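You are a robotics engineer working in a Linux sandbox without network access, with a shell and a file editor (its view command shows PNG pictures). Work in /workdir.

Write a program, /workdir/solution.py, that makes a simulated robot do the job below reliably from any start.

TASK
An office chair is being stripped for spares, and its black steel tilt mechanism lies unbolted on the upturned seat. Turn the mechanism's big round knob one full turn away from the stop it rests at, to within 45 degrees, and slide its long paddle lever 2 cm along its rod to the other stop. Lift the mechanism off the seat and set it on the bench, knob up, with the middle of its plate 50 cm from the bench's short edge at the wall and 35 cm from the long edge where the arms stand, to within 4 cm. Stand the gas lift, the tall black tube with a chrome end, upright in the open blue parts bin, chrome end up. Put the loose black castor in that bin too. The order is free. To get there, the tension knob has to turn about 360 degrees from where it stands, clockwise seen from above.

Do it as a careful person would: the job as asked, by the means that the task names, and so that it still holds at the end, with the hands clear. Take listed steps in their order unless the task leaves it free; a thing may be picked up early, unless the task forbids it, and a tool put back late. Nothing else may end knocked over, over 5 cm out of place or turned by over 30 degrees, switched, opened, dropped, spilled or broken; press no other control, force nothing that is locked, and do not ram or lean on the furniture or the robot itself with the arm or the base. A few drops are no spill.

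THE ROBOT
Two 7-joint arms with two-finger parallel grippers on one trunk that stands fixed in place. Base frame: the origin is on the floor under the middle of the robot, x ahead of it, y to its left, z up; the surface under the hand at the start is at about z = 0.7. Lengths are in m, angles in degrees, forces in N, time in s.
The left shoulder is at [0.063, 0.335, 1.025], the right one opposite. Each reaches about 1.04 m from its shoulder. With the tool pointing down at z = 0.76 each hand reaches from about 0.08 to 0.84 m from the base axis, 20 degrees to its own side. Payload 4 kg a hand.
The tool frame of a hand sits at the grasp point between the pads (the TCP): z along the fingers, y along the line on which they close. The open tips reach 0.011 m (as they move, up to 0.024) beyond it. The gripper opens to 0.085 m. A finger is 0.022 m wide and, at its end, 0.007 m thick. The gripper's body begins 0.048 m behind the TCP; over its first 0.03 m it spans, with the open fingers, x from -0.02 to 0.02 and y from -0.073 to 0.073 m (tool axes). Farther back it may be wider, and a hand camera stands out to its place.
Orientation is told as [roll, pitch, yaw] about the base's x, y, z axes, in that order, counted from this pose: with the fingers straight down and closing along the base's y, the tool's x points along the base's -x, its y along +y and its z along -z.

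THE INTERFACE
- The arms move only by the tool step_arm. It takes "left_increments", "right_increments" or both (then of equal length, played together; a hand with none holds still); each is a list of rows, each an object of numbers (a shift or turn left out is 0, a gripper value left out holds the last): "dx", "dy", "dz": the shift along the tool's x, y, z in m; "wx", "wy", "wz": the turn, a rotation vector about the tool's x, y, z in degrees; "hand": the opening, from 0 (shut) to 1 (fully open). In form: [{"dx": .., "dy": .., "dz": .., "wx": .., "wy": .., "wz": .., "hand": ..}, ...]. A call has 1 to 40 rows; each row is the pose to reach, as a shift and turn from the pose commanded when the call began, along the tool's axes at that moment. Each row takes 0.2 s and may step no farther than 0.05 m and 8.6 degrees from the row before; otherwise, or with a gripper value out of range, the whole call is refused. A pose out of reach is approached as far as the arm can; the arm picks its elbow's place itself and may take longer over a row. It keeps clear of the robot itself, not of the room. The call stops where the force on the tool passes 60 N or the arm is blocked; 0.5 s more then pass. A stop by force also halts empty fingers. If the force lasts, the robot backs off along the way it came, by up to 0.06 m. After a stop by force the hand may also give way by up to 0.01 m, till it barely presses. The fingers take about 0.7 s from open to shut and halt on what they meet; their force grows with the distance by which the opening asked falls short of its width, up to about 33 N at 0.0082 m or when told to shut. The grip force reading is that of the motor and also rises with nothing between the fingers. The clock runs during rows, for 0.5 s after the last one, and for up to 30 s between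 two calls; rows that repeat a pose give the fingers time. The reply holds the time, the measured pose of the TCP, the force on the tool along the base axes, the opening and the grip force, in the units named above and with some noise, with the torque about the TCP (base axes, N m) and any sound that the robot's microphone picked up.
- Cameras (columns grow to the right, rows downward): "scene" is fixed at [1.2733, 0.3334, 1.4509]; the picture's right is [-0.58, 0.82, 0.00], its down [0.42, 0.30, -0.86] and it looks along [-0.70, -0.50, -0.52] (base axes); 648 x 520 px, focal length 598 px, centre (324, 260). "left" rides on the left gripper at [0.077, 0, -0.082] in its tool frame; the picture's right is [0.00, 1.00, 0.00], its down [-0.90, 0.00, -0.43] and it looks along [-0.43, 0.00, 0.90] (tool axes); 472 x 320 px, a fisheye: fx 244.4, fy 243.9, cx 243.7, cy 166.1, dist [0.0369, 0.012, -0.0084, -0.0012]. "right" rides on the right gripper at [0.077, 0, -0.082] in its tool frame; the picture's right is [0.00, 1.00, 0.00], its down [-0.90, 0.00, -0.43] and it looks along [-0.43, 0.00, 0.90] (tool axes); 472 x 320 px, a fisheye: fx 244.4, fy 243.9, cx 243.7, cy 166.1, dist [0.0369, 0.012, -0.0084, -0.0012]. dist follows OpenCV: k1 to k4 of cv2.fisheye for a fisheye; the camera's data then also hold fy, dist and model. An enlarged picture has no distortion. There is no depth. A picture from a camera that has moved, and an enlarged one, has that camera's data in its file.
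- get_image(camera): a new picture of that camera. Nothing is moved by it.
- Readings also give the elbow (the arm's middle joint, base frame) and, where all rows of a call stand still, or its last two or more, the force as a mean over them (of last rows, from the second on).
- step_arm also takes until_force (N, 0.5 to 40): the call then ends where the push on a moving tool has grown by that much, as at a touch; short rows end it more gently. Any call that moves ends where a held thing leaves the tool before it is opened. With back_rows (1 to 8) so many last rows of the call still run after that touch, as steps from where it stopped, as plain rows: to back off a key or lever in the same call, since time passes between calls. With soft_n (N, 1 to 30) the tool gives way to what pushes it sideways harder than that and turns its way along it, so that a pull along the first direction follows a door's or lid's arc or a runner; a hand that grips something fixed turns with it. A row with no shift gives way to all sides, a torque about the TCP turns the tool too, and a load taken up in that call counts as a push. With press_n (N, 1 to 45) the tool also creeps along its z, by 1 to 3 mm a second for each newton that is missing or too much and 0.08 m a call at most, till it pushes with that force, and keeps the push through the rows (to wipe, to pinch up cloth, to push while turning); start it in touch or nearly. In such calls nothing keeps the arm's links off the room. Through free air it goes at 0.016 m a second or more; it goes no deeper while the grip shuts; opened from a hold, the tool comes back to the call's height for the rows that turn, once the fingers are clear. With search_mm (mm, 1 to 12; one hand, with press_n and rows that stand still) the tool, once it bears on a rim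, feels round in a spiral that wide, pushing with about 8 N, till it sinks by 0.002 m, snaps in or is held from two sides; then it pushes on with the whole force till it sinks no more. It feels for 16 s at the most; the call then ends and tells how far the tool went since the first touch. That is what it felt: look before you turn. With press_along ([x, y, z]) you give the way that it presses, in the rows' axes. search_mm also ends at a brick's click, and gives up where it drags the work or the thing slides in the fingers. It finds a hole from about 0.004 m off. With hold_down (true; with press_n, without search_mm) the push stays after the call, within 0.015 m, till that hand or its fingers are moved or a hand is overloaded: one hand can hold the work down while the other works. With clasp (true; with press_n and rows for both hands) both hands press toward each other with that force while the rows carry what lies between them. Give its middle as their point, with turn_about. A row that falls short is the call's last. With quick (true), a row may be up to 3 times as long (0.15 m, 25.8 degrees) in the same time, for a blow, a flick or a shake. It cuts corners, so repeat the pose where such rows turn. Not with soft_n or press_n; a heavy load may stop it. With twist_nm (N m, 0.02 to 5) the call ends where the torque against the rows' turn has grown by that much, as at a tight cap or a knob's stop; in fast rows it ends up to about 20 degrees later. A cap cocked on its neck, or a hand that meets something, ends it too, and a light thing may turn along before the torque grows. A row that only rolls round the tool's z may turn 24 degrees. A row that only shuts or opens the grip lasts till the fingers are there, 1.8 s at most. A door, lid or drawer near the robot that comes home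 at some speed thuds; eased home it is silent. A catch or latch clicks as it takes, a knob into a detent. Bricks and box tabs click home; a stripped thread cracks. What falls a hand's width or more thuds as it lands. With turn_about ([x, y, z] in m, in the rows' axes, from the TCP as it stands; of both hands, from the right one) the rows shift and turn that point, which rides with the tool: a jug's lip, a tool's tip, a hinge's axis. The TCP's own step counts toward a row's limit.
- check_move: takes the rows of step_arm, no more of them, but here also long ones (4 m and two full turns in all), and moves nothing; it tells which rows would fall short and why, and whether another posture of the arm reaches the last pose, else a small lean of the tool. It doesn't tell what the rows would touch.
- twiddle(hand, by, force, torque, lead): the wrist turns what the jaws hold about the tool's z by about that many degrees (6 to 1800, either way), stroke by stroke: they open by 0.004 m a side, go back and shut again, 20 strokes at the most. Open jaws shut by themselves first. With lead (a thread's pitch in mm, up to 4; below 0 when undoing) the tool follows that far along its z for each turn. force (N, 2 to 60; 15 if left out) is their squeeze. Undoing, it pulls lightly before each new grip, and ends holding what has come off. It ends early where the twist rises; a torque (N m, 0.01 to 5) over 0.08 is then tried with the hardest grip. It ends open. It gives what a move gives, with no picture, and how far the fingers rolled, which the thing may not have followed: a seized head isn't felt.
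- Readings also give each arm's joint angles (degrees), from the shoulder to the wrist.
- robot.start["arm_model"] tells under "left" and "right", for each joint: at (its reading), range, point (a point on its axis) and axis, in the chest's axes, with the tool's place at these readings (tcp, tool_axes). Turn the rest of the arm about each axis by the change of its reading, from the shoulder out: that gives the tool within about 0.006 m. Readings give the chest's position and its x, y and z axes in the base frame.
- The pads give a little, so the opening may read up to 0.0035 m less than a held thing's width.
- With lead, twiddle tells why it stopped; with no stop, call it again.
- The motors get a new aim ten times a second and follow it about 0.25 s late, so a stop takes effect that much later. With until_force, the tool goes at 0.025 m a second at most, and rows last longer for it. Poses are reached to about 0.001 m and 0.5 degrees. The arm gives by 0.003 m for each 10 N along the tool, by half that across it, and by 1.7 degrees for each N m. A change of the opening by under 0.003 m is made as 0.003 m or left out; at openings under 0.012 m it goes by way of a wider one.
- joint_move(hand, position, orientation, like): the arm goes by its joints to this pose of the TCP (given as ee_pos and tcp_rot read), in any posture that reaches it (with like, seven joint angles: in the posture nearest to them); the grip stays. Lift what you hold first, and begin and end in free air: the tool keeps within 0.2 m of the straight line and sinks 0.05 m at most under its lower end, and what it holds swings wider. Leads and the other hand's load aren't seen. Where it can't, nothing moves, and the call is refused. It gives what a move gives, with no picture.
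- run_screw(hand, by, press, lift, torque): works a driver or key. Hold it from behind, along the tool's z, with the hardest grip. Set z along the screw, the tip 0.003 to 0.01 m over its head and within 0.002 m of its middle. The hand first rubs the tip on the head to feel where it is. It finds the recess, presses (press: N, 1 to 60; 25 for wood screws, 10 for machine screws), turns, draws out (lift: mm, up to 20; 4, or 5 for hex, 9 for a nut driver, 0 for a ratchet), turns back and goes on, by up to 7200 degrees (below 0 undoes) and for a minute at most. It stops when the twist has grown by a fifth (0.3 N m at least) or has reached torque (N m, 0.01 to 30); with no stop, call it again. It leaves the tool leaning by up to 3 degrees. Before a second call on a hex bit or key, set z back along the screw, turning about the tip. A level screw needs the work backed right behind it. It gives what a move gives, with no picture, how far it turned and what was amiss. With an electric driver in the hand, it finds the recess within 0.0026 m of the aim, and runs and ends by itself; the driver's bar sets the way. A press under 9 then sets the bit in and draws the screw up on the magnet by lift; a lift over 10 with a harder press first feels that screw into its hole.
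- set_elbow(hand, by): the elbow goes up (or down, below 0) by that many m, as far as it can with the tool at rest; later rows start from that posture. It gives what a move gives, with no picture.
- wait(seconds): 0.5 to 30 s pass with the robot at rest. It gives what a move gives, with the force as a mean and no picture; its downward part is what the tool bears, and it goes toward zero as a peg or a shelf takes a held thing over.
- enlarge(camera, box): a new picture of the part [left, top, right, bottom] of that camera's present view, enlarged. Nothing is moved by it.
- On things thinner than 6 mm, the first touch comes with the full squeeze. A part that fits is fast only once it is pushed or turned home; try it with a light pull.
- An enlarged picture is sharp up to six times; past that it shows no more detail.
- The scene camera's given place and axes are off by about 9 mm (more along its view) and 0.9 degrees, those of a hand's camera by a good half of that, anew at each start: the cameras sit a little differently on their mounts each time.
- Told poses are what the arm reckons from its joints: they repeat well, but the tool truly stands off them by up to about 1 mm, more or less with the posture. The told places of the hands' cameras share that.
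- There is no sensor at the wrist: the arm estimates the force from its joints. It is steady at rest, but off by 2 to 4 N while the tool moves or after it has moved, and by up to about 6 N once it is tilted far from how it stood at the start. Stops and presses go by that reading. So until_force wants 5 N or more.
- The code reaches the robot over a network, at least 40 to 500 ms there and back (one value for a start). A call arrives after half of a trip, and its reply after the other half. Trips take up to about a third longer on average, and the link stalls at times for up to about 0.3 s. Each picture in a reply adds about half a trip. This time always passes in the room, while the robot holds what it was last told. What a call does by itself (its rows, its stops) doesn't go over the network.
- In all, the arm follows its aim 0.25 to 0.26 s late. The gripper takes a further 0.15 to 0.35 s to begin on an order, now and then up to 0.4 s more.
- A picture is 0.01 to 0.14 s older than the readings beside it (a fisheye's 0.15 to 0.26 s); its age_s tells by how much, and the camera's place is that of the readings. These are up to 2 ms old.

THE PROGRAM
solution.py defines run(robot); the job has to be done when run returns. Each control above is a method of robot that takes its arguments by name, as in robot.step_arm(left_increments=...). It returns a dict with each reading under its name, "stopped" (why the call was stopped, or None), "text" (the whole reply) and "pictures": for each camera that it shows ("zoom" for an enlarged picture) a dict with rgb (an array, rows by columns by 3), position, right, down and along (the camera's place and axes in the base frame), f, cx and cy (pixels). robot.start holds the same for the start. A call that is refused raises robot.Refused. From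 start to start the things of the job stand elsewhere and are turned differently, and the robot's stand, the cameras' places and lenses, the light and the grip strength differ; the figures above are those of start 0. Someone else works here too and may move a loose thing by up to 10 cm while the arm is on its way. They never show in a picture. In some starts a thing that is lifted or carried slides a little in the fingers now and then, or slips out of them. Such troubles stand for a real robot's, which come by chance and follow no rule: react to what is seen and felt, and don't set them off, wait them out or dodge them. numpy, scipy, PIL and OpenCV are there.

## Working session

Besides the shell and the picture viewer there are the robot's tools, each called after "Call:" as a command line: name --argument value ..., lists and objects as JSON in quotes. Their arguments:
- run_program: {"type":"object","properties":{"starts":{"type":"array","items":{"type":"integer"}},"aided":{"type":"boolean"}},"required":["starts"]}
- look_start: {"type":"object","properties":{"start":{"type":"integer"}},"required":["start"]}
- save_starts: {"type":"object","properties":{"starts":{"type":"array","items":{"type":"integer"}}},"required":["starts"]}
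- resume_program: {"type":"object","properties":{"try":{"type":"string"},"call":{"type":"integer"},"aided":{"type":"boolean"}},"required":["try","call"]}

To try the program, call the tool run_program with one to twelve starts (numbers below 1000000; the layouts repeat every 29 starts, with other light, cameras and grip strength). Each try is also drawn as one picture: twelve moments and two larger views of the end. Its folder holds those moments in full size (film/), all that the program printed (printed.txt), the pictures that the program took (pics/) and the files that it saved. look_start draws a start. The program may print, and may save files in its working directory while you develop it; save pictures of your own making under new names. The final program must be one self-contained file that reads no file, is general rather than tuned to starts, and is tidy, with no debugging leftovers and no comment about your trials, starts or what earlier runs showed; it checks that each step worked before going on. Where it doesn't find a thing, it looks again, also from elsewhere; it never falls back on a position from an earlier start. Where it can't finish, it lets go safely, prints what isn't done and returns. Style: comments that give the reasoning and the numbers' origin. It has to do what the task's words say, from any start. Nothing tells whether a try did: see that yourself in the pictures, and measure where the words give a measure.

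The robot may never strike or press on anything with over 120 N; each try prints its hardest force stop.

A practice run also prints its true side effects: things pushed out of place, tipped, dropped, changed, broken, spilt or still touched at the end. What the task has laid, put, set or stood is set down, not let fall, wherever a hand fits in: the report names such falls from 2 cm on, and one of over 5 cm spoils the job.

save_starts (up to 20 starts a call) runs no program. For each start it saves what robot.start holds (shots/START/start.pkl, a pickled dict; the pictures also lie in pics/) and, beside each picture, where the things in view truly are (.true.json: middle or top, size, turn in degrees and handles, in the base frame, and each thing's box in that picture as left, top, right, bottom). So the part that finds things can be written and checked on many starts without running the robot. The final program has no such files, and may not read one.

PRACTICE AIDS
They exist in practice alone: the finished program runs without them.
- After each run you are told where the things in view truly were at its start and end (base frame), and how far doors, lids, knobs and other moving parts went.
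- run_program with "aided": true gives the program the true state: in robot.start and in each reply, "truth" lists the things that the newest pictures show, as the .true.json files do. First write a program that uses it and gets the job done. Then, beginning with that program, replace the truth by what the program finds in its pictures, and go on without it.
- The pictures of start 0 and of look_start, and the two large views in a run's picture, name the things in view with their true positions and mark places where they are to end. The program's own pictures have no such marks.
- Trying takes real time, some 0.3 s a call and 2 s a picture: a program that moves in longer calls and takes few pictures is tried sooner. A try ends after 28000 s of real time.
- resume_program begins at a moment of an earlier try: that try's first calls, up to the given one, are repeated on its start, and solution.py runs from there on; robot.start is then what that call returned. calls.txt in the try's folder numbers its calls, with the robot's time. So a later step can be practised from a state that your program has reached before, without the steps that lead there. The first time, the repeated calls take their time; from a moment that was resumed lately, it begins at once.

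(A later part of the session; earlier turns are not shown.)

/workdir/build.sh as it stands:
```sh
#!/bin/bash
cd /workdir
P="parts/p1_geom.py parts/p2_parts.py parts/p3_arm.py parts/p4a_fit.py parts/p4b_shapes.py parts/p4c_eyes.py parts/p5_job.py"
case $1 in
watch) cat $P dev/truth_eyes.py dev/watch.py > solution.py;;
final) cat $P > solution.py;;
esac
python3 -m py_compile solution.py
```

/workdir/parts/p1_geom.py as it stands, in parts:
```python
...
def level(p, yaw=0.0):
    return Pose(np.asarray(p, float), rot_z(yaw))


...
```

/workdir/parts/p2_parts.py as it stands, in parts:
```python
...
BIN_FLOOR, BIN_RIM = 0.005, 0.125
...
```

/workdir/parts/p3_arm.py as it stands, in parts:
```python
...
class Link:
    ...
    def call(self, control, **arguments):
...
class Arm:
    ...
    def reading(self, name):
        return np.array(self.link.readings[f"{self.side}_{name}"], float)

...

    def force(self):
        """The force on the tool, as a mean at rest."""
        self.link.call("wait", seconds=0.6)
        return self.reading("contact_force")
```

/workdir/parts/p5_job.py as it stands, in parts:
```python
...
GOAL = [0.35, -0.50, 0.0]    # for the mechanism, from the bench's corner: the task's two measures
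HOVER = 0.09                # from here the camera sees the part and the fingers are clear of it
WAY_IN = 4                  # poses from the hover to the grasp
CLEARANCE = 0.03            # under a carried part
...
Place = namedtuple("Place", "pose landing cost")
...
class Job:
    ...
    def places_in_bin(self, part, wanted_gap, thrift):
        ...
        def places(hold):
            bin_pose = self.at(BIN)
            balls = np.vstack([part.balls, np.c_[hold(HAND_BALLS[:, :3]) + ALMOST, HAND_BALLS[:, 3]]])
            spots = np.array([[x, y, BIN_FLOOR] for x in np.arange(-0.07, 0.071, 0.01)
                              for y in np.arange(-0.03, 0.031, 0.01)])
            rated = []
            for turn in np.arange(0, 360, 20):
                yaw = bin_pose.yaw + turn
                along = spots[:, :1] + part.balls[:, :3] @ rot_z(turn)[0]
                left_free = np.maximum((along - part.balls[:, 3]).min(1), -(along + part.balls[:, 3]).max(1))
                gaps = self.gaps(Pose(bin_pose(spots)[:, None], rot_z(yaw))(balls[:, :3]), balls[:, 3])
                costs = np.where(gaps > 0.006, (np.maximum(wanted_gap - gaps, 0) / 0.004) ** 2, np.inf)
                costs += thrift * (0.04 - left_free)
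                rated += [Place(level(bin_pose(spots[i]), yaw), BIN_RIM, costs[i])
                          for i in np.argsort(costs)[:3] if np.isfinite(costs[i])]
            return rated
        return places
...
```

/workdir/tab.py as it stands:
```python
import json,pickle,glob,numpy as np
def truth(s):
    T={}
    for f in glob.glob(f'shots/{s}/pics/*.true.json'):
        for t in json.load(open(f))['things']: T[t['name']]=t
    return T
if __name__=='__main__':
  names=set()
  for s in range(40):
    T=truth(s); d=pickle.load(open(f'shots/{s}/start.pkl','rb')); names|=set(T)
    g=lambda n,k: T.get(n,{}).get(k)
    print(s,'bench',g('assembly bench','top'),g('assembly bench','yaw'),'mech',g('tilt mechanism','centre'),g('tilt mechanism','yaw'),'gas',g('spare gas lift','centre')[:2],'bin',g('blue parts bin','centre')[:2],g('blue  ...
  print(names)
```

```bash
cd /workdir; cat dev/watch.py; cat dev/summ.py; cat dev/mock.py | head -150
```

```text
# ---- dev only: log what the eyes find against the truth, keep pictures
_view, _find, _bf, _lever, _corner = Eyes.view, Eyes.find, best_fit, Eyes.read_lever, Eyes.bench_corner
_k = [0]
def w_view(self, arm, box=None):
    v = _view(self, arm, box); _k[0] += 1
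    pic = self.link.readings['pictures'][arm.side if box is None else 'zoom']
    v.tag = f'p{_k[0]:03d}_{arm.side}' + ('Z' if box else '')
    pickle.dump(dict(pic=pic, truth=dict(TRUTH), mount=tuple(self.mounts[arm]), clear=v.clear > 0.5, where={k: tuple(p) for k, p in self.where.items()}, slide=self.slide,
                     readings={k: x for k, x in self.link.readings.items() if k not in ('pictures', 'truth')}), open(v.tag + '.pkl', 'wb'))
    return v
def err(part, pose):
    try: t = truth_pose(part)
    except KeyError: return f'at {pose.p.round(3)} {pose.yaw:.0f}'
    if t is None: return 'truth-tipped'
    return f"e {((pose.p - t.p) * 1000).round().astype(int)} {0 if part is GAS_LIFT else wrap(pose.yaw - t.yaw):.0f}"
_cur = [None]
def best_fit(view, shape, spots, within, turn, before, *a, **k):
    m = _bf(view, shape, spots, within, turn, before, *a, **k)
    log(f'      fit {_cur[0].name} {view.tag} n{len(spots)} score {m.score:.2f} seen {m.seen:.2f}', err(_cur[0], m.pose))
    return m
def w_find(self, part, views, anywhere=True):
    _cur[0] = part; t0 = time.process_time(); r = _find(self, part, views, anywhere)
    log(f'    FIND {part.name} any={int(anywhere)} n={len(views)}', err(part, self.where[part.name]) if r else 'NONE', f'cpu {time.process_time() - t0:.1f}',
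        f"slide {self.slide:.4f}/{TRUTH.get('tilt lock lever', {}).get('now')}" if part is MECHANISM else '')
    return r
def w_corner(view, near=None):
    c = _corner(view, near)
    if c and 'assembly bench' in TRUTH:
        log('    GOAL e', ((c(GOAL) - (np.array(TRUTH['assembly bench']['top']) + [-0.04, 0.15, 0])) * 1000).round())
    else: log('    GOAL', c and c(GOAL))
    return c
Eyes.view, Eyes.find, Eyes.bench_corner = w_view, w_find, staticmethod(w_corner)
for _n in ('bin_castor', 'move_mechanism', 'slide_lever', 'turn_knob', 'bin_gas_lift', 'survey'):
    def _w(self, _f=getattr(Job, _n), _n=_n):
        log('STEP', _n, f'cpu {time.process_time():.0f} knob {self.knob_turned:.0f}'); return _f(self)
    setattr(Job, _n, _w)
_run = run
def run(robot):
    for t in robot.start.get('truth') or []: TRUTH[t['name']] = t
    _run(robot); log(f'END cpu {time.process_time():.0f}')
"""Summary of watch runs: summ.py glob"""
import sys,re,glob,numpy as np
from collections import defaultdict
E=defaultdict(list)
for d in sorted(sum([glob.glob(g) for g in sys.argv[1:]],[])):
    L=open(d+'/log.txt').read().split('\n'); out=[]; fits=[]; goal=''; tr={}
    for l in L:
        if l.startswith('      fit'): fits.append(l)
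        if 'GOAL' in l: goal+=l.strip()[6:]
        if l.startswith('        truth'): tr.update(eval(l[14:]))
        m=re.match(r'    FIND (.*) any=(\d) n=(\d) (.*?) cpu',l)
        if m:
            e=re.match(r'e \[(.*)\] (\S+)',m[4])
            if not e: out.append(l.strip()+' '+fits[-1].split()[-8 if 0 else 0]+' '+re.search(r'p\d+\S+',fits[-1])[0] if fits else l)
            else:
                v=[float(x) for x in e[1].split()]+[float(e[2])]; sc=re.search(r'score (\S+) seen (\S+)',fits[-1]); tag=re.search(r'p\d+\S+',fits[-1])[0]
                E[m[1],m[2],m[3]].append(v+[float(sc[1]),float(sc[2])])
                if np.hypot(*v[:2])>13 or abs(v[3])>7: out.append(l.strip()+' '+tag+' '+sc[0])
            s=re.search(r'slide (\S+)/(\S+)',l)
            if s and s[2]!='None' and abs(float(s[1])-float(s[2]))>0.003: out.append('LEVER '+s[0])
            fits=[]
        elif l and not l.startswith((' ','STEP','END','All done')): out.append(l[:170])
    steps=''.join({'bin_castor':'c','move_mechanism':'m','slide_lever':'l','turn_knob':'k','bin_gas_lift':'g','survey':''}[l.split()[1]] for l in L if l.startswith('STEP'))
    print(d[5:],steps,goal,L[-2],{k:tr[k] for k in ('knob',) if k in tr})
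    for o in out: print('     ',o)
np.set_printoptions(precision=2,suppress=True,linewidth=200)
for k,v in sorted(E.items()):
    v=np.array(v); print(k,len(v),'mean',v[:,:4].mean(0),'sd',v[:,:4].std(0),'score min/5%',v[:,4].min(),np.percentile(v[:,4],5).round(2),'seen',v[:,5].min())
"""Kinematic mock of the robot, for testing the planner offline."""
import sys,pickle,time,numpy as np
sys.path.insert(0,'/workdir')
import solution as S
from tab import truth
from scipy.spatial.transform import Rotation as Rot
class Refused(Exception): pass
class Robot:
    Refused=Refused
    def __init__(s,n):
        s.start=pickle.load(open(f'/workdir/shots/{n}/start.pkl','rb')); s.r=dict(s.start); s.r['t']=0
        S.TRUTH.clear(); S.TRUTH.update(truth(n)); s.job=None; s.held=None
    def arm(s,h): return s.job.left if h=='left' else s.job.right
    def put(s,h,pose,q):
        s.r[h+'_ee_pos']=pose.p.round(4).tolist(); s.r[h+'_tcp_rot']=Rot.from_matrix(pose.R@S.TOOL_AT_ZERO).as_euler('xyz',degrees=True).tolist(); s.r[h+'_joint angles']=list(q)
        if s.held and s.held[0]==h: s.W[s.held[1].name]=pose.then(s.held[2])
    def out(s,st=None): s.r['stopped']=st; return dict(s.r)
    def wait(s,seconds): s.r['t']+=seconds; return s.out()
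    def joint_move(s,hand,position,orientation,like):
        s.r['t']+=max(1.7,np.abs(np.array(like)-s.r[hand+'_joint angles']).max()/27)
        s.put(hand,S.Pose(np.array(position),Rot.from_euler('xyz',orientation,degrees=True).as_matrix()@S.TOOL_AT_ZERO),like); return s.out()
    def step_arm(s,**k):
        h='left' if 'left_increments' in k else 'right'; a=s.arm(h); rows=k[h+'_increments']; r=rows[-1]; s.r['t']+=.5+.2*len(rows)
        if 'hand' in r:
            if r['hand']==0:
                p=s.job.in_hand; loc=s.W[p.name].local(a.target.p)
                w={'castor':.06,'gas lift':.027}.get(p.name,.057 if loc[0]>-.1 else .036); s.r[h+'_grip_width']=w
                s.held=(h,p,a.target.inverse().then(s.W[p.name]))
            else: s.r[h+'_grip_width']=r['hand']*.085; s.held=None
            return s.out()
        t=a.target; pose=S.Pose(t([r['dx'],r['dy'],r['dz']]),t.R@Rot.from_rotvec([r['wx'],r['wy'],r['wz']],degrees=True).as_matrix()); st=None
        if 'until_force' in k and s.held and a.load is not S.NO_LOAD:
            z=pose.then(s.held[2]).p[2]; pose=pose.shifted([0,0,(0.70 if s.held[1] is S.MECHANISM else 0.705)-z]); st='touch'
        if s.held and a.load is S.NO_LOAD: s.held=None
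        q=a.postures(pose)
        if not len(q): return s.out('out of reach')
        s.put(h,pose,q[np.abs(q-a.joints).sum(1).argmin()]); return s.out(st)
def go(n,quiet=True):
    R=Robot(n); tp=S.truth_pose
    R.W={p.name:tp(p) for p in S.PARTS}; c=np.array(S.TRUTH['assembly bench']['top'])
    class E:
        slide=0
        def __init__(s,l,a): s.where={}
        def views(s,arms): return {a:None for a in arms}
        def find(s,part,views,anywhere=True):
            w=R.W[part.name]; s.where[part.name]=S.level(w.p,w.yaw*(part is not S.GAS_LIFT)); R.W[part.name]=s.where[part.name]; return True
        def bench_corner(s,v,near=None): return S.level(c+[-0.39,0.65,0])
        def clutter(s,v,corner): return Two([S.Block(S.level(c+[0.244,-0.391,0],-62),np.array([0.234,0.218]),0.759),S.Block(S.level(c+[-0.06,0.5,0]),np.array([0.03,0.175]),0.759)])
    class Two:
        top=0.759
        def __init__(s,b): s.b=b
        def distance(s,p): return np.minimum(*[b.distance(p) for b in s.b])
    S.Eyes=E; S.Link.call=S._call; S.log=lambda *a,**k:None
    out=[f'START {n}']; S.print=lambda *a:out.append('   !! '+' '.join(map(str,a))) if a[0]!='All done.' else None
    if not hasattr(S.Job,'_take'): S.Job._take,S.Job._init,S.Arm._follow=S.Job.take,S.Job.__init__,S.Arm.follow
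    def init(job,robot): R.job=job; S.Job._init(job,robot)
    def take(job,part,grasps,planner):
        p=S.Job._take(job,part,grasps,planner); t=p.grasp.hold
        o=f"{part.name[:3]} {p.arm.side[0]} t{np.degrees(np.arccos(np.clip(-t.R[2,2],-1,1))):.0f}"
        if p.place: o+=f" to {((R.W['bin'].local(p.place.pose.p) if part is not S.MECHANISM else p.place.pose.p-job.goal)[:2]*1000).round().astype(int)} {p.place.pose.yaw:.0f} pc{p.place.cost:.0f}"
        out.append(o+f' c{p.route.cost:.0f}'); return p
    def fol(a,poses,post):
        q=np.array(post); S.Arm._follow(a,poses,post)
        if a.load is not S.NO_LOAD and a.load.weight>12: out[-1]+=' z%.2f tq%.1f rm%.3f'%(max(p.p[2] for p in poses),a.shoulder_torque(q,a.load).max(),a.room(q,S.NO_LOAD).min())
    S.Job.__init__,S.Job.take,S.Arm.follow=init,take,fol
    t0=time.time(); S._run(R)
    print(' | '.join(out),'cpu %.0f'%(time.time()-t0),flush=True)
if __name__=='__main__':
    for n in sys.argv[1:]: go(int(n))
```

```bash
cd /workdir && python3 - <<'E'
import re
p='parts/p5_job.py'; s=open(p).read()
s=s.replace("""HOVER = 0.09                # from here the camera sees the part and the fingers are clear of it
""","""HOVER = 0.11                # from here the camera sees the part and the fingers are clear of it
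""")
s=s.replace("""            spots = np.array([[x, y, BIN_FLOOR] for x in np.arange(-0.07, 0.071, 0.01)
                              for y in np.arange(-0.03, 0.031, 0.01)])
""","""            spots = np.array([[x, y, BIN_FLOOR] for x in np.arange(-0.07, 0.071, 0.005)
                              for y in np.arange(-0.03, 0.031, 0.005)])
""")
s=s.replace("""                rated += [Place(level(bin_pose(spots[i]), yaw), BIN_RIM, costs[i])
                          for i in np.argsort(costs)[:3] if np.isfinite(costs[i])]
""","""                for _ in range(3):      # some way apart, so that one is left if another proves blocked
                    best = costs.argmin()
                    if np.isfinite(costs[best]):
                        rated.append(Place(level(bin_pose(spots[best]), yaw), BIN_RIM, costs[best]))
                    costs[np.linalg.norm(spots - spots[best], axis=1) < 0.016] = np.inf
""")
open(p,'w').write(s)
p='parts/p3_arm.py'; s=open(p).read()
s=s.replace('''

    def force(self):
        """The force on the tool, as a mean at rest."""
        self.link.call("wait", seconds=0.6)
        return self.reading("contact_force")''','')
open(p,'w').write(s)
E
grep -n "\.force(" parts/*.py dev/truth_eyes.py; cat dev/truth_eyes.py; cat dev/allmock.sh; ./build.sh watch && ./py dev/mock.py 0 2 18 22
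```

```text
import pickle, time
np.set_printoptions(precision=3, suppress=True, linewidth=220)
TRUTH = {}
import builtins
def log(*a, **k):
    with open('log.txt', 'a') as f: builtins.print(*a, file=f, **k)
def print(*a, **k):
    builtins.print(*a, **k); log(*a, **k)
def truth_pose(part):
    T = TRUTH
    if part is MECHANISM:
        t = T['tilt mechanism']; return level(np.array(t['centre']) - [0, 0, 0.033], t['yaw'] + 90)
    if part is BIN:
        t = T['blue parts bin']; return level(at_height(t['centre'], BENCH), bearing(np.array(t['handles'][0]) - t['centre']))
    if part is GAS_LIFT:
        t = T['spare gas lift']
        if t['tilt'] > 10: return None
        return level(at_height(t['centre'], t['foot_top_z'][0]), 0)
    if part is CASTOR:
        t = T['spare castor']; c = np.array(t['centre'])
        yaw = t['yaw'] - 90
        return level(at_height(c - 0.032 * toward(yaw) + 0.003 * toward(yaw + 90), c[2] - 0.027), yaw)
def brief():
    out = []
    for n, k in (('tilt mechanism', 'mech'), ('tension knob', 'knob'), ('tilt lock lever', 'lever'), ('blue parts bin', 'bin'), ('spare gas lift', 'gas'), ('spare castor', 'cas'), ('spare castor wheel', 'wheel')):
        t = TRUTH.get(n)
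        if t: out.append((k, (t['now'],) if 'now' in t else tuple(t['centre']) + (t.get('yaw'), t.get('tilt'))))
    return dict(out)
_call = Link.call
_last = {}
def logged(self, control, **a):
    try:
        r = _call(self, control, **a)
    except Trouble as e:
        log('   REFUSED', control, e); raise
    for t in r.get('truth') or []: TRUTH[t['name']] = t
    L = self.readings; self.n = getattr(self, 'n', 0) + 1
    if control not in ('get_image', 'enlarge'):
        hs = [a['hand']] if 'hand' in a else [h for h in ('left', 'right') if h + '_increments' in a] or [getattr(self, 'h', 'left')]
        h = self.h = hs[0]
        log(f"  {self.n:3d} {L['t']:6.1f} {control[:5]} {h[0]}", L[h + '_ee_pos'], [round(x) for x in L[h + '_tcp_rot']], 'F', L[h + '_contact_force'], 'T', L[h + '_wrist_torque'], 'w', L[h + '_grip_width'], L[h + '_grasp_force'], 'q', [round(x) for x in L[h + '_joint angles']], (L['stopped'] or '')[:110])
    b = brief()
    ch = {k: v for k, v in b.items() if k not in _last or np.abs((np.array(v, float) - np.array(_last[k], float)) / ([0.002] * 3 + [1.5, 1.5] if len(v) > 1 else [0.0005 if k == 'lever' else 1])).max() > 1}
    if ch:
        log('        truth', ch); _last.update(ch)
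    return r
Link.call = logged
#!/bin/bash
cd /workdir; export OMP_NUM_THREADS=1
(./py dev/mock.py $(seq 0 2 28) > /tmp/m0.txt 2>&1 &  ./py dev/mock.py $(seq 1 2 28) > /tmp/m1.txt 2>&1; wait)
cat /tmp/m0.txt /tmp/m1.txt | sort -k2 -n | sed 's/START //; s/  */ /g'
START 0 | cas l t14 to [-20  15] 126 pc5 c6 | til r t80 to [1 4] 70 pc1 c6 z0.94 tq33.4 rm0.038 | til r t0 c5 | til l t0 c0 | gas r t55 to [60 25] 6 pc11 c4 cpu 36
START 2 | cas l t0 to [ 15 -20] -108 pc6 c6 | til r t80 to [  83 -158] 30 pc8 c20 z0.94 tq35.4 rm0.047 | til l t30 to [4 1] 10 pc1 c3 z0.88 tq32.7 rm0.067 | til l t0 c5 | til l t0 c1 | gas r t55 to [-60 -20] -8 pc9 c4 cpu 69
START 18 | cas l t0 to [-15  20] 172 pc6 c8 | til l t80 to [ 4 -1] -10 pc2 c15 z0.94 tq34.8 rm0.020 | til l t25 c5 | til l t0 c1 | gas r t55 to [60 20] -8 pc9 c4 cpu 59
START 22 | cas l t14 to [ 35 -10] 163 pc6 c7 | til r t55 to [-40 -76] 90 pc8 c5 z0.94 tq33.4 rm0.036 | til l t0 to [0 4] 90 pc1 c2 z0.88 tq29.0 rm0.072 | til l t0 c5 | til l t0 c0 | gas r t55 to [-55  10] 3 pc3 c4 cpu 42
```

Call:
run_program --starts '[76,80,60,52,53,54,55,56,57,59,61,62]' --aided true

```text
start 76: the program ran to its end; ended at 526 s after 184 calls; force stops 0; side effects: none; picture: runs/016_start76/film.png
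truly, at the start (base frame, m): tension knob middle [0.824, -0.071, 0.823], turned to 0.0 degrees (shut 0.0, open 720.0); tilt lock lever middle [0.626, -0.162, 0.776], slid to 0.0 (shut 0.0, open 0.02); tilt mechanism middle [0.824, -0.127, 0.792], turned -90.0 degrees; assembly bench top [0.588, 0.25, 0.7], turned -90.0 degrees; spare gas lift middle [0.237, -0.181, 0.872], turned 158.0 degrees; blue parts bin middle [0.279, 0.009, 0.762], turned -18.0 degrees; spare castor middle [0.356, 0.203, 0.727], turned -90.0 degrees; valve button of the spare gas lift middle [0.237, -0.181, 1.049], slid to -0.0 (shut 0.0, open 0.003); spare castor wheel middle [0.387, 0.2, 0.727], turned to 0.0 degrees (shut 0.0, open 360.0)
truly, at the end (base frame, m): tension knob middle [0.553, 0.447, 0.764], turned to 360.5 degrees (shut 0.0, open 720.0); tilt lock lever middle [0.339, 0.346, 0.721], slid to 0.02 (shut 0.0, open 0.02); tilt mechanism middle [0.556, 0.393, 0.733], turned -87.0 degrees; assembly bench top [0.588, 0.25, 0.7], turned -90.0 degrees; spare gas lift middle [0.237, -0.038, 0.876], turned 155.0 degrees; blue parts bin middle [0.279, 0.009, 0.762], turned -18.0 degrees; spare castor middle [0.273, 0.019, 0.731], turned -98.0 degrees; valve button of the spare gas lift middle [0.237, -0.038, 1.052], slid to -0.0 (shut 0.0, open 0.003)
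truly, parts that move: tension knob turns from 0 (shut) to 720 (open) degrees: 0 at the start, 0 to 360.5 on the way, 360.5 at the end; tilt lock lever slides from 0 (shut) to 20 (open) mm: 0 at the start, 0 to 20 on the way, 20 at the end; valve button of the spare gas lift slides from 0 (shut) to 3 (open) mm: -0 at the start, -0 to -0 on the way, -0 at the end; spare castor wheel turns from 0 (shut) to 360 (open) degrees: 0 at the start, -0.1 to 0 on the way, -0.1 at the end
Trying to set the tilt mechanism at its place on the bench: the left arm stopped short: stopped (left hand): the held thing left the tool; the commanded pose is now the measured one
All done.

start 80: the program ran to its end; ended at 529 s after 185 calls; force stops 0; side effects: none; picture: runs/016_start80/film.png
truly, at the start (base frame, m): tension knob middle [0.824, -0.122, 0.823], turned to 0.0 degrees (shut 0.0, open 720.0); tilt lock lever middle [0.626, -0.212, 0.776], slid to 0.0 (shut 0.0, open 0.02); tilt mechanism middle [0.824, -0.177, 0.792], turned -90.0 degrees; assembly bench top [0.588, 0.2, 0.7], turned -90.0 degrees; spare gas lift middle [0.468, -0.249, 0.872], turned 95.0 degrees; blue parts bin middle [0.373, -0.024, 0.762], turned 113.0 degrees; spare castor middle [0.356, 0.153, 0.727], turned -90.0 degrees; valve button of the spare gas lift middle [0.468, -0.249, 1.049], slid to -0.0 (shut 0.0, open 0.003); spare castor wheel middle [0.388, 0.15, 0.727], turned to 0.0 degrees (shut 0.0, open 360.0)
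truly, at the end (base frame, m): tension knob middle [0.494, 0.343, 0.764], turned to 357.5 degrees (shut 0.0, open 720.0); tilt lock lever middle [0.579, 0.122, 0.721], slid to 0.02 (shut 0.0, open 0.02); tilt mechanism middle [0.549, 0.342, 0.733], turned -2.0 degrees; assembly bench top [0.588, 0.2, 0.7], turned -90.0 degrees; spare gas lift middle [0.326, -0.058, 0.876], turned 98.0 degrees; blue parts bin middle [0.373, -0.024, 0.762], turned 113.0 degrees; spare castor middle [0.375, -0.004, 0.731], turned -107.0 degrees; valve button of the spare gas lift middle [0.326, -0.058, 1.052], slid to -0.0 (shut 0.0, open 0.003)
truly, parts that move: tension knob turns from 0 (shut) to 720 (open) degrees: 0 at the start, 0 to 357.5 on the way, 357.5 at the end; tilt lock lever slides from 0 (shut) to 20 (open) mm: 0 at the start, 0 to 20 on the way, 20 at the end; valve button of the spare gas lift slides from 0 (shut) to 3 (open) mm: -0 at the start, -0 to -0 on the way, -0 at the end; spare castor wheel turns from 0 (shut) to 360 (open) degrees: 0 at the start, -0.2 to 0 on the way, -0.2 at the end
All done.

start 60: the program ran to its end; ended at 526 s after 190 calls; force stops 0; side effects: none; picture: runs/016_start60/film.png
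truly, at the start (base frame, m): tension knob middle [0.924, -0.122, 0.823], turned to 0.0 degrees (shut 0.0, open 720.0); tilt lock lever middle [0.726, -0.212, 0.776], slid to 0.0 (shut 0.0, open 0.02); tilt mechanism middle [0.924, -0.177, 0.792], turned -90.0 degrees; assembly bench top [0.688, 0.2, 0.7], turned -90.0 degrees; spare gas lift middle [0.574, -0.327, 0.872], turned -57.0 degrees; blue parts bin middle [0.438, -0.141, 0.762], turned -118.0 degrees; spare castor middle [0.456, 0.153, 0.727], turned -90.0 degrees; valve button of the spare gas lift middle [0.574, -0.327, 1.049], slid to -0.0 (shut 0.0, open 0.003); spare castor wheel middle [0.488, 0.15, 0.727], turned to 0.0 degrees (shut 0.0, open 360.0)
truly, at the end (base frame, m): tension knob middle [0.627, 0.385, 0.764], turned to 360.0 degrees (shut 0.0, open 720.0); tilt lock lever middle [0.486, 0.195, 0.721], slid to 0.02 (shut 0.0, open 0.02); tilt mechanism middle [0.656, 0.338, 0.733], turned -59.0 degrees; assembly bench top [0.688, 0.2, 0.7], turned -90.0 degrees; spare gas lift middle [0.503, -0.153, 0.876], turned -46.0 degrees; blue parts bin middle [0.438, -0.141, 0.762], turned -118.0 degrees; spare castor middle [0.423, -0.147, 0.731], turned -18.0 degrees; valve button of the spare gas lift middle [0.503, -0.153, 1.052], slid to -0.0 (shut 0.0, open 0.003)
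truly, parts that move: tension knob turns from 0 (shut) to 720 (open) degrees: 0 at the start, 0 to 360 on the way, 360 at the end; tilt lock lever slides from 0 (shut) to 20 (open) mm: 0 at the start, 0 to 20 on the way, 20 at the end; valve button of the spare gas lift slides from 0 (shut) to 3 (open) mm: -0 at the start, -0 to -0 on the way, -0 at the end; spare castor wheel turns from 0 (shut) to 360 (open) degrees: 0 at the start, 0 to 0.2 on the way, 0.2 at the end
joint_move was refused: it found no way there; nothing moved
All done.

start 52: the program ran to its end; ended at 426 s after 152 calls; force stops 0; side effects: none; picture: runs/016_start52/film.png
truly, at the start (base frame, m): tension knob middle [0.924, -0.172, 0.823], turned to 0.0 degrees (shut 0.0, open 720.0); tilt lock lever middle [0.726, -0.262, 0.776], slid to 0.0 (shut 0.0, open 0.02); tilt mechanism middle [0.924, -0.227, 0.792], turned -90.0 degrees; assembly bench top [0.688, 0.15, 0.7], turned -90.0 degrees; spare gas lift middle [0.567, -0.374, 0.872], turned -88.0 degrees; blue parts bin middle [0.421, -0.238, 0.762], turned 82.0 degrees; spare castor middle [0.456, 0.103, 0.727], turned -90.0 degrees; valve button of the spare gas lift middle [0.567, -0.374, 1.049], slid to -0.0 (shut 0.0, open 0.003); spare castor wheel middle [0.488, 0.1, 0.727], turned to 0.0 degrees (shut 0.0, open 360.0)
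truly, at the end (base frame, m): tension knob middle [0.603, 0.323, 0.764], turned to 358.0 degrees (shut 0.0, open 720.0); tilt lock lever middle [0.556, 0.091, 0.721], slid to 0.02 (shut 0.0, open 0.02); tilt mechanism middle [0.648, 0.292, 0.733], turned -34.0 degrees; assembly bench top [0.688, 0.15, 0.7], turned -90.0 degrees; spare gas lift middle [0.357, -0.244, 0.876], turned -96.0 degrees; blue parts bin middle [0.421, -0.238, 0.762], turned 82.0 degrees; spare castor middle [0.439, -0.254, 0.731], turned 18.0 degrees; valve button of the spare gas lift middle [0.357, -0.244, 1.052], slid to -0.0 (shut 0.0, open 0.003)
truly, parts that move: tension knob turns from 0 (shut) to 720 (open) degrees: 0 at the start, 0 to 358 on the way, 358 at the end; tilt lock lever slides from 0 (shut) to 20 (open) mm: 0 at the start, 0 to 20 on the way, 20 at the end; valve button of the spare gas lift slides from 0 (shut) to 3 (open) mm: -0 at the start, -0 to -0 on the way, -0 at the end; spare castor wheel turns from 0 (shut) to 360 (open) degrees: 0 at the start, 0 to 1.8 on the way, 1.8 at the end
All done.

start 53: the program ran to its end; ended at 491 s after 184 calls; force stops 0; side effects: none; picture: runs/016_start53/film.png
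truly, at the start (base frame, m): tension knob middle [0.874, -0.121, 0.823], turned to 0.0 degrees (shut 0.0, open 720.0); tilt lock lever middle [0.676, -0.212, 0.776], slid to 0.0 (shut 0.0, open 0.02); tilt mechanism middle [0.874, -0.177, 0.792], turned -90.0 degrees; assembly bench top [0.638, 0.2, 0.7], turned -90.0 degrees; spare gas lift middle [0.378, -0.407, 0.872], turned 15.0 degrees; blue parts bin middle [0.426, -0.006, 0.762], turned 70.0 degrees; spare castor middle [0.406, 0.153, 0.727], turned -90.0 degrees; valve button of the spare gas lift middle [0.378, -0.407, 1.049], slid to -0.0 (shut 0.0, open 0.003)
truly, at the end (base frame, m): tension knob middle [0.551, 0.348, 0.764], turned to 357.0 degrees (shut 0.0, open 720.0); tilt lock lever middle [0.659, 0.137, 0.721], slid to 0.02 (shut 0.0, open 0.02); tilt mechanism middle [0.606, 0.352, 0.733], turned 5.0 degrees; assembly bench top [0.638, 0.2, 0.7], turned -90.0 degrees; spare gas lift middle [0.483, -0.038, 0.876], turned 16.0 degrees; blue parts bin middle [0.425, -0.009, 0.762], turned 71.0 degrees; spare castor middle [0.38, 0.018, 0.731], turned -90.0 degrees; valve button of the spare gas lift middle [0.483, -0.038, 1.052], slid to -0.0 (shut 0.0, open 0.003)
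truly, parts that move: tension knob turns from 0 (shut) to 720 (open) degrees: 0 at the start, 0 to 357 on the way, 357 at the end; tilt lock lever slides from 0 (shut) to 20 (open) mm: 0 at the start, 0 to 20 on the way, 20 at the end; valve button of the spare gas lift slides from 0 (shut) to 3 (open) mm: -0 at the start, -0 to -0 on the way, -0 at the end; spare castor wheel turns from 0 (shut) to 360 (open) degrees: 0 at the start, -0.3 to 0 on the way, -0.3 at the end
All done.

start 54: the program ran to its end; ended at 457 s after 164 calls; force stops 0; side effects: none; picture: runs/016_start54/film.png
truly, at the start (base frame, m): tension knob middle [0.824, -0.122, 0.823], turned to 0.0 degrees (shut 0.0, open 720.0); tilt lock lever middle [0.626, -0.212, 0.776], slid to 0.0 (shut 0.0, open 0.02); tilt mechanism middle [0.824, -0.177, 0.792], turned -90.0 degrees; assembly bench top [0.588, 0.2, 0.7], turned -90.0 degrees; spare gas lift middle [0.283, -0.406, 0.872], turned 82.0 degrees; blue parts bin middle [0.308, -0.266, 0.762], turned -89.0 degrees; spare castor middle [0.356, 0.153, 0.727], turned -90.0 degrees; valve button of the spare gas lift middle [0.283, -0.406, 1.049], slid to -0.0 (shut 0.0, open 0.003); spare castor wheel middle [0.388, 0.15, 0.727], turned to 0.0 degrees (shut 0.0, open 360.0)
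truly, at the end (base frame, m): tension knob middle [0.494, 0.349, 0.764], turned to 358.2 degrees (shut 0.0, open 720.0); tilt lock lever middle [0.585, 0.13, 0.721], slid to 0.02 (shut 0.0, open 0.02); tilt mechanism middle [0.549, 0.349, 0.733], turned 0.0 degrees; assembly bench top [0.588, 0.2, 0.7], turned -90.0 degrees; spare gas lift middle [0.369, -0.24, 0.876], turned 84.0 degrees; blue parts bin middle [0.308, -0.266, 0.762], turned -89.0 degrees; spare castor middle [0.267, -0.254, 0.731], turned -130.0 degrees; valve button of the spare gas lift middle [0.369, -0.24, 1.052], slid to -0.0 (shut 0.0, open 0.003)
truly, parts that move: tension knob turns from 0 (shut) to 720 (open) degrees: 0 at the start, 0 to 358.3 on the way, 358.2 at the end; tilt lock lever slides from 0 (shut) to 20 (open) mm: 0 at the start, 0 to 20 on the way, 20 at the end; valve button of the spare gas lift slides from 0 (shut) to 3 (open) mm: -0 at the start, -0 to -0 on the way, -0 at the end; spare castor wheel turns from 0 (shut) to 360 (open) degrees: 0 at the start, 0 to 0.3 on the way, 0.3 at the end
All done.

start 55: the program ran to its end; ended at 499 s after 200 calls; force stops 0; side effects: none; picture: runs/016_start55/film.png
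truly, at the start (base frame, m): tension knob middle [0.824, -0.072, 0.823], turned to 0.0 degrees (shut 0.0, open 720.0); tilt lock lever middle [0.626, -0.162, 0.776], slid to 0.0 (shut 0.0, open 0.02); tilt mechanism middle [0.824, -0.127, 0.792], turned -90.0 degrees; assembly bench top [0.588, 0.25, 0.7], turned -90.0 degrees; spare gas lift middle [0.417, -0.345, 0.872], turned -113.0 degrees; blue parts bin middle [0.298, -0.026, 0.762], turned -12.0 degrees; spare castor middle [0.356, 0.203, 0.727], turned -90.0 degrees; valve button of the spare gas lift middle [0.417, -0.345, 1.049], slid to -0.0 (shut 0.0, open 0.003); spare castor wheel middle [0.388, 0.2, 0.727], turned to 0.0 degrees (shut 0.0, open 360.0)
truly, at the end (base frame, m): tension knob middle [0.509, 0.419, 0.764], turned to 355.9 degrees (shut 0.0, open 720.0); tilt lock lever middle [0.491, 0.183, 0.721], slid to 0.02 (shut 0.0, open 0.02); tilt mechanism middle [0.558, 0.394, 0.733], turned -27.0 degrees; assembly bench top [0.588, 0.25, 0.7], turned -90.0 degrees; spare gas lift middle [0.299, 0.043, 0.876], turned -111.0 degrees; blue parts bin middle [0.298, -0.026, 0.762], turned -12.0 degrees; spare castor middle [0.291, -0.032, 0.731], turned -93.0 degrees; valve button of the spare gas lift middle [0.299, 0.043, 1.052], slid to -0.0 (shut 0.0, open 0.003)
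truly, parts that move: tension knob turns from 0 (shut) to 720 (open) degrees: 0 at the start, 0 to 355.9 on the way, 355.9 at the end; tilt lock lever slides from 0 (shut) to 20 (open) mm: 0 at the start, 0 to 20 on the way, 20 at the end; valve button of the spare gas lift slides from 0 (shut) to 3 (open) mm: -0 at the start, -0 to -0 on the way, -0 at the end; spare castor wheel turns from 0 (shut) to 360 (open) degrees: 0 at the start, -0.3 to 0.1 on the way, -0.3 at the end
Trying to set the tilt mechanism at its place on the bench: the left arm stopped short: stopped (left hand): the held thing left the tool; the commanded pose is now the measured one
Trying to stand the gas lift in the bin: the right arm stopped short: stopped (right hand): the held thing left the tool; the commanded pose is now the measured one
All done.

start 56: the program ran to its end; ended at 594 s after 227 calls; force stops 0; side effects: none; picture: runs/016_start56/film.png
truly, at the start (base frame, m): tension knob middle [0.874, -0.072, 0.823], turned to 0.0 degrees (shut 0.0, open 720.0); tilt lock lever middle [0.676, -0.162, 0.776], slid to 0.0 (shut 0.0, open 0.02); tilt mechanism middle [0.874, -0.127, 0.792], turned -90.0 degrees; assembly bench top [0.638, 0.25, 0.7], turned -90.0 degrees; spare gas lift middle [0.461, -0.333, 0.872], turned -112.0 degrees; blue parts bin middle [0.41, -0.128, 0.762], turned -1.0 degrees; spare castor middle [0.406, 0.203, 0.727], turned -90.0 degrees; valve button of the spare gas lift middle [0.461, -0.333, 1.049], slid to -0.0 (shut 0.0, open 0.003)
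truly, at the end (base frame, m): tension knob middle [0.573, 0.443, 0.764], turned to 364.7 degrees (shut 0.0, open 720.0); tilt lock lever middle [0.432, 0.253, 0.721], slid to 0.02 (shut 0.0, open 0.02); tilt mechanism middle [0.601, 0.396, 0.733], turned -59.0 degrees; assembly bench top [0.638, 0.25, 0.7], turned -90.0 degrees; spare gas lift middle [0.422, -0.177, 0.876], turned -100.0 degrees; blue parts bin middle [0.411, -0.124, 0.762], turned 0.0 degrees; spare castor middle [0.404, -0.112, 0.731], turned -80.0 degrees; valve button of the spare gas lift middle [0.422, -0.177, 1.052], slid to -0.0 (shut 0.0, open 0.003)
truly, parts that move: tension knob turns from 0 (shut) to 720 (open) degrees: 0 at the start, 0 to 364.7 on the way, 364.7 at the end; tilt lock lever slides from 0 (shut) to 20 (open) mm: 0 at the start, 0 to 20 on the way, 20 at the end; valve button of the spare gas lift slides from 0 (shut) to 3 (open) mm: -0 at the start, -0 to -0 on the way, -0 at the end; spare castor wheel turns from 0 (shut) to 360 (open) degrees: 0 at the start, -0.6 to 0 on the way, -0.6 at the end
Trying to set the tilt mechanism at its place on the bench: the left arm stopped short: stopped (left hand): the held thing left the tool; the commanded pose is now the measured one
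Trying to stand the gas lift in the bin: the right arm stopped short: stopped (right hand): the held thing left the tool; the commanded pose is now the measured one
Trying to stand the gas lift in the bin: there is no free way to carry the gas lift
there is no free way to carry the gas lift
All done.

start 57: the program ran to its end; ended at 447 s after 181 calls; force stops 0; side effects: none; picture: runs/016_start57/film.png
truly, at the start (base frame, m): tension knob middle [0.824, -0.071, 0.823], turned to 0.0 degrees (shut 0.0, open 720.0); tilt lock lever middle [0.626, -0.162, 0.776], slid to 0.0 (shut 0.0, open 0.02); tilt mechanism middle [0.824, -0.127, 0.792], turned -90.0 degrees; assembly bench top [0.588, 0.25, 0.7], turned -90.0 degrees; spare gas lift middle [0.422, -0.3, 0.872], turned -93.0 degrees; blue parts bin middle [0.328, -0.059, 0.762], turned 69.0 degrees; spare castor middle [0.356, 0.203, 0.727], turned -90.0 degrees; valve button of the spare gas lift middle [0.422, -0.3, 1.049], slid to -0.0 (shut 0.0, open 0.003); spare castor wheel middle [0.387, 0.2, 0.727], turned to 0.0 degrees (shut 0.0, open 360.0)
truly, at the end (base frame, m): tension knob middle [0.5, 0.402, 0.764], turned to 366.1 degrees (shut 0.0, open 720.0); tilt lock lever middle [0.56, 0.173, 0.721], slid to 0.02 (shut 0.0, open 0.02); tilt mechanism middle [0.554, 0.395, 0.733], turned -8.0 degrees; assembly bench top [0.588, 0.25, 0.7], turned -90.0 degrees; spare gas lift middle [0.376, -0.101, 0.876], turned -93.0 degrees; blue parts bin middle [0.328, -0.059, 0.762], turned 69.0 degrees; spare castor middle [0.314, -0.059, 0.731], turned -11.0 degrees; valve button of the spare gas lift middle [0.376, -0.101, 1.052], slid to -0.0 (shut 0.0, open 0.003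)
truly, parts that move: tension knob turns from 0 (shut) to 720 (open) degrees: 0 at the start, 0 to 366.1 on the way, 366.1 at the end; tilt lock lever slides from 0 (shut) to 20 (open) mm: 0 at the start, 0 to 20 on the way, 20 at the end; valve button of the spare gas lift slides from 0 (shut) to 3 (open) mm: -0 at the start, -0 to -0 on the way, -0 at the end; spare castor wheel turns from 0 (shut) to 360 (open) degrees: 0 at the start, -0.2 to 0 on the way, -0.1 at the end
All done.

start 59: the program ran to its end; ended at 591 s after 207 calls; force stops 0; side effects: none; picture: runs/016_start59/film.png
truly, at the start (base frame, m): tension knob middle [0.874, -0.122, 0.823], turned to 0.0 degrees (shut 0.0, open 720.0); tilt lock lever middle [0.676, -0.212, 0.776], slid to 0.0 (shut 0.0, open 0.02); tilt mechanism middle [0.874, -0.177, 0.792], turned -90.0 degrees; assembly bench top [0.638, 0.2, 0.7], turned -90.0 degrees; spare gas lift middle [0.532, -0.324, 0.872], turned 149.0 degrees; blue parts bin middle [0.449, -0.128, 0.762], turned 20.0 degrees; spare castor middle [0.406, 0.153, 0.727], turned -90.0 degrees; valve button of the spare gas lift middle [0.532, -0.324, 1.049], slid to -0.0 (shut 0.0, open 0.003)
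truly, at the end (base frame, m): tension knob middle [0.563, 0.373, 0.764], turned to 361.2 degrees (shut 0.0, open 720.0); tilt lock lever middle [0.527, 0.139, 0.721], slid to 0.02 (shut 0.0, open 0.02); tilt mechanism middle [0.61, 0.345, 0.733], turned -31.0 degrees; assembly bench top [0.638, 0.2, 0.7], turned -90.0 degrees; spare gas lift middle [0.446, -0.195, 0.876], turned 160.0 degrees; blue parts bin middle [0.449, -0.128, 0.762], turned 20.0 degrees; spare castor middle [0.438, -0.119, 0.731], turned -56.0 degrees; valve button of the spare gas lift middle [0.446, -0.195, 1.052], slid to -0.0 (shut 0.0, open 0.003)
truly, parts that move: tension knob turns from 0 (shut) to 720 (open) degrees: 0 at the start, 0 to 361.3 on the way, 361.2 at the end; tilt lock lever slides from 0 (shut) to 20 (open) mm: 0 at the start, 0 to 20 on the way, 20 at the end; valve button of the spare gas lift slides from 0 (shut) to 3 (open) mm: -0 at the start, -0 to -0 on the way, -0 at the end; spare castor wheel turns from 0 (shut) to 360 (open) degrees: 0 at the start, -2.3 to 0 on the way, -2.3 at the end
joint_move was refused: it found no way there; nothing moved
Trying to set the tilt mechanism at its place on the bench: the left arm stopped short: stopped (left hand): the held thing left the tool; the commanded pose is now the measured one
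All done.

start 61: the program ran to its end; ended at 528 s after 174 calls; force stops 0; side effects: none; picture: runs/016_start61/film.png
truly, at the start (base frame, m): tension knob middle [0.874, -0.172, 0.823], turned to 0.0 degrees (shut 0.0, open 720.0); tilt lock lever middle [0.676, -0.262, 0.776], slid to 0.0 (shut 0.0, open 0.02); tilt mechanism middle [0.874, -0.227, 0.792], turned -90.0 degrees; assembly bench top [0.638, 0.15, 0.7], turned -90.0 degrees; spare gas lift middle [0.523, -0.448, 0.872], turned -172.0 degrees; blue parts bin middle [0.429, -0.129, 0.762], turned -113.0 degrees; spare castor middle [0.406, 0.103, 0.727], turned -90.0 degrees; valve button of the spare gas lift middle [0.523, -0.448, 1.049], slid to -0.0 (shut 0.0, open 0.003)
truly, at the end (base frame, m): tension knob middle [0.554, 0.316, 0.764], turned to 357.5 degrees (shut 0.0, open 720.0); tilt lock lever middle [0.557, 0.079, 0.721], slid to 0.02 (shut 0.0, open 0.02); tilt mechanism middle [0.605, 0.295, 0.733], turned -22.0 degrees; assembly bench top [0.638, 0.15, 0.7], turned -90.0 degrees; spare gas lift middle [0.494, -0.137, 0.876], turned -174.0 degrees; blue parts bin middle [0.429, -0.129, 0.762], turned -113.0 degrees; spare castor middle [0.412, -0.136, 0.731], turned -16.0 degrees; valve button of the spare gas lift middle [0.494, -0.137, 1.052], slid to -0.0 (shut 0.0, open 0.003)
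truly, parts that move: tension knob turns from 0 (shut) to 720 (open) degrees: 0 at the start, 0 to 357.6 on the way, 357.5 at the end; tilt lock lever slides from 0 (shut) to 20 (open) mm: 0 at the start, 0 to 20 on the way, 20 at the end; valve button of the spare gas lift slides from 0 (shut) to 3 (open) mm: -0 at the start, -0 to -0 on the way, -0 at the end; spare castor wheel turns from 0 (shut) to 360 (open) degrees: 0 at the start, 0 to 1.2 on the way, 1.2 at the end
Trying to set the tilt mechanism at its place on the bench: the right arm stopped short: stopped (right hand): the held thing left the tool; the commanded pose is now the measured one
Trying to set the tilt mechanism at its place on the bench: the right arm stopped short: stopped (right hand): the held thing left the tool; the commanded pose is now the measured one
All done.

start 62: the program ran to its end; ended at 427 s after 160 calls; force stops 0; side effects: none; picture: runs/016_start62/film.png
truly, at the start (base frame, m): tension knob middle [0.924, -0.172, 0.823], turned to 0.0 degrees (shut 0.0, open 720.0); tilt lock lever middle [0.726, -0.262, 0.776], slid to 0.0 (shut 0.0, open 0.02); tilt mechanism middle [0.924, -0.227, 0.792], turned -90.0 degrees; assembly bench top [0.688, 0.15, 0.7], turned -90.0 degrees; spare gas lift middle [0.505, -0.453, 0.872], turned -38.0 degrees; blue parts bin middle [0.4, -0.265, 0.762], turned -98.0 degrees; spare castor middle [0.456, 0.103, 0.727], turned -90.0 degrees; spare castor wheel middle [0.488, 0.1, 0.727], turned to 0.0 degrees (shut 0.0, open 360.0)
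truly, at the end (base frame, m): tension knob middle [0.595, 0.333, 0.764], turned to 358.1 degrees (shut 0.0, open 720.0); tilt lock lever middle [0.562, 0.098, 0.721], slid to 0.02 (shut 0.0, open 0.02); tilt mechanism middle [0.642, 0.305, 0.733], turned -31.0 degrees; assembly bench top [0.688, 0.15, 0.7], turned -90.0 degrees; spare gas lift middle [0.354, -0.249, 0.876], turned -41.0 degrees; blue parts bin middle [0.4, -0.265, 0.762], turned -98.0 degrees; spare castor middle [0.415, -0.272, 0.731], turned -149.0 degrees; valve button of the spare gas lift middle [0.354, -0.249, 1.052], slid to -0.0 (shut 0.0, open 0.003)
truly, parts that move: tension knob turns from 0 (shut) to 720 (open) degrees: 0 at the start, 0 to 358.1 on the way, 358.1 at the end; tilt lock lever slides from 0 (shut) to 20 (open) mm: 0 at the start, 0 to 20 on the way, 20 at the end; spare castor wheel turns from 0 (shut) to 360 (open) degrees: 0 at the start, -1.8 to 0.4 on the way, -1.8 at the end; valve button of the spare gas lift slides from 0 (shut) to 3 (open) mm: -0 at the start, -0 to -0 on the way, -0 at the end
All done.
```

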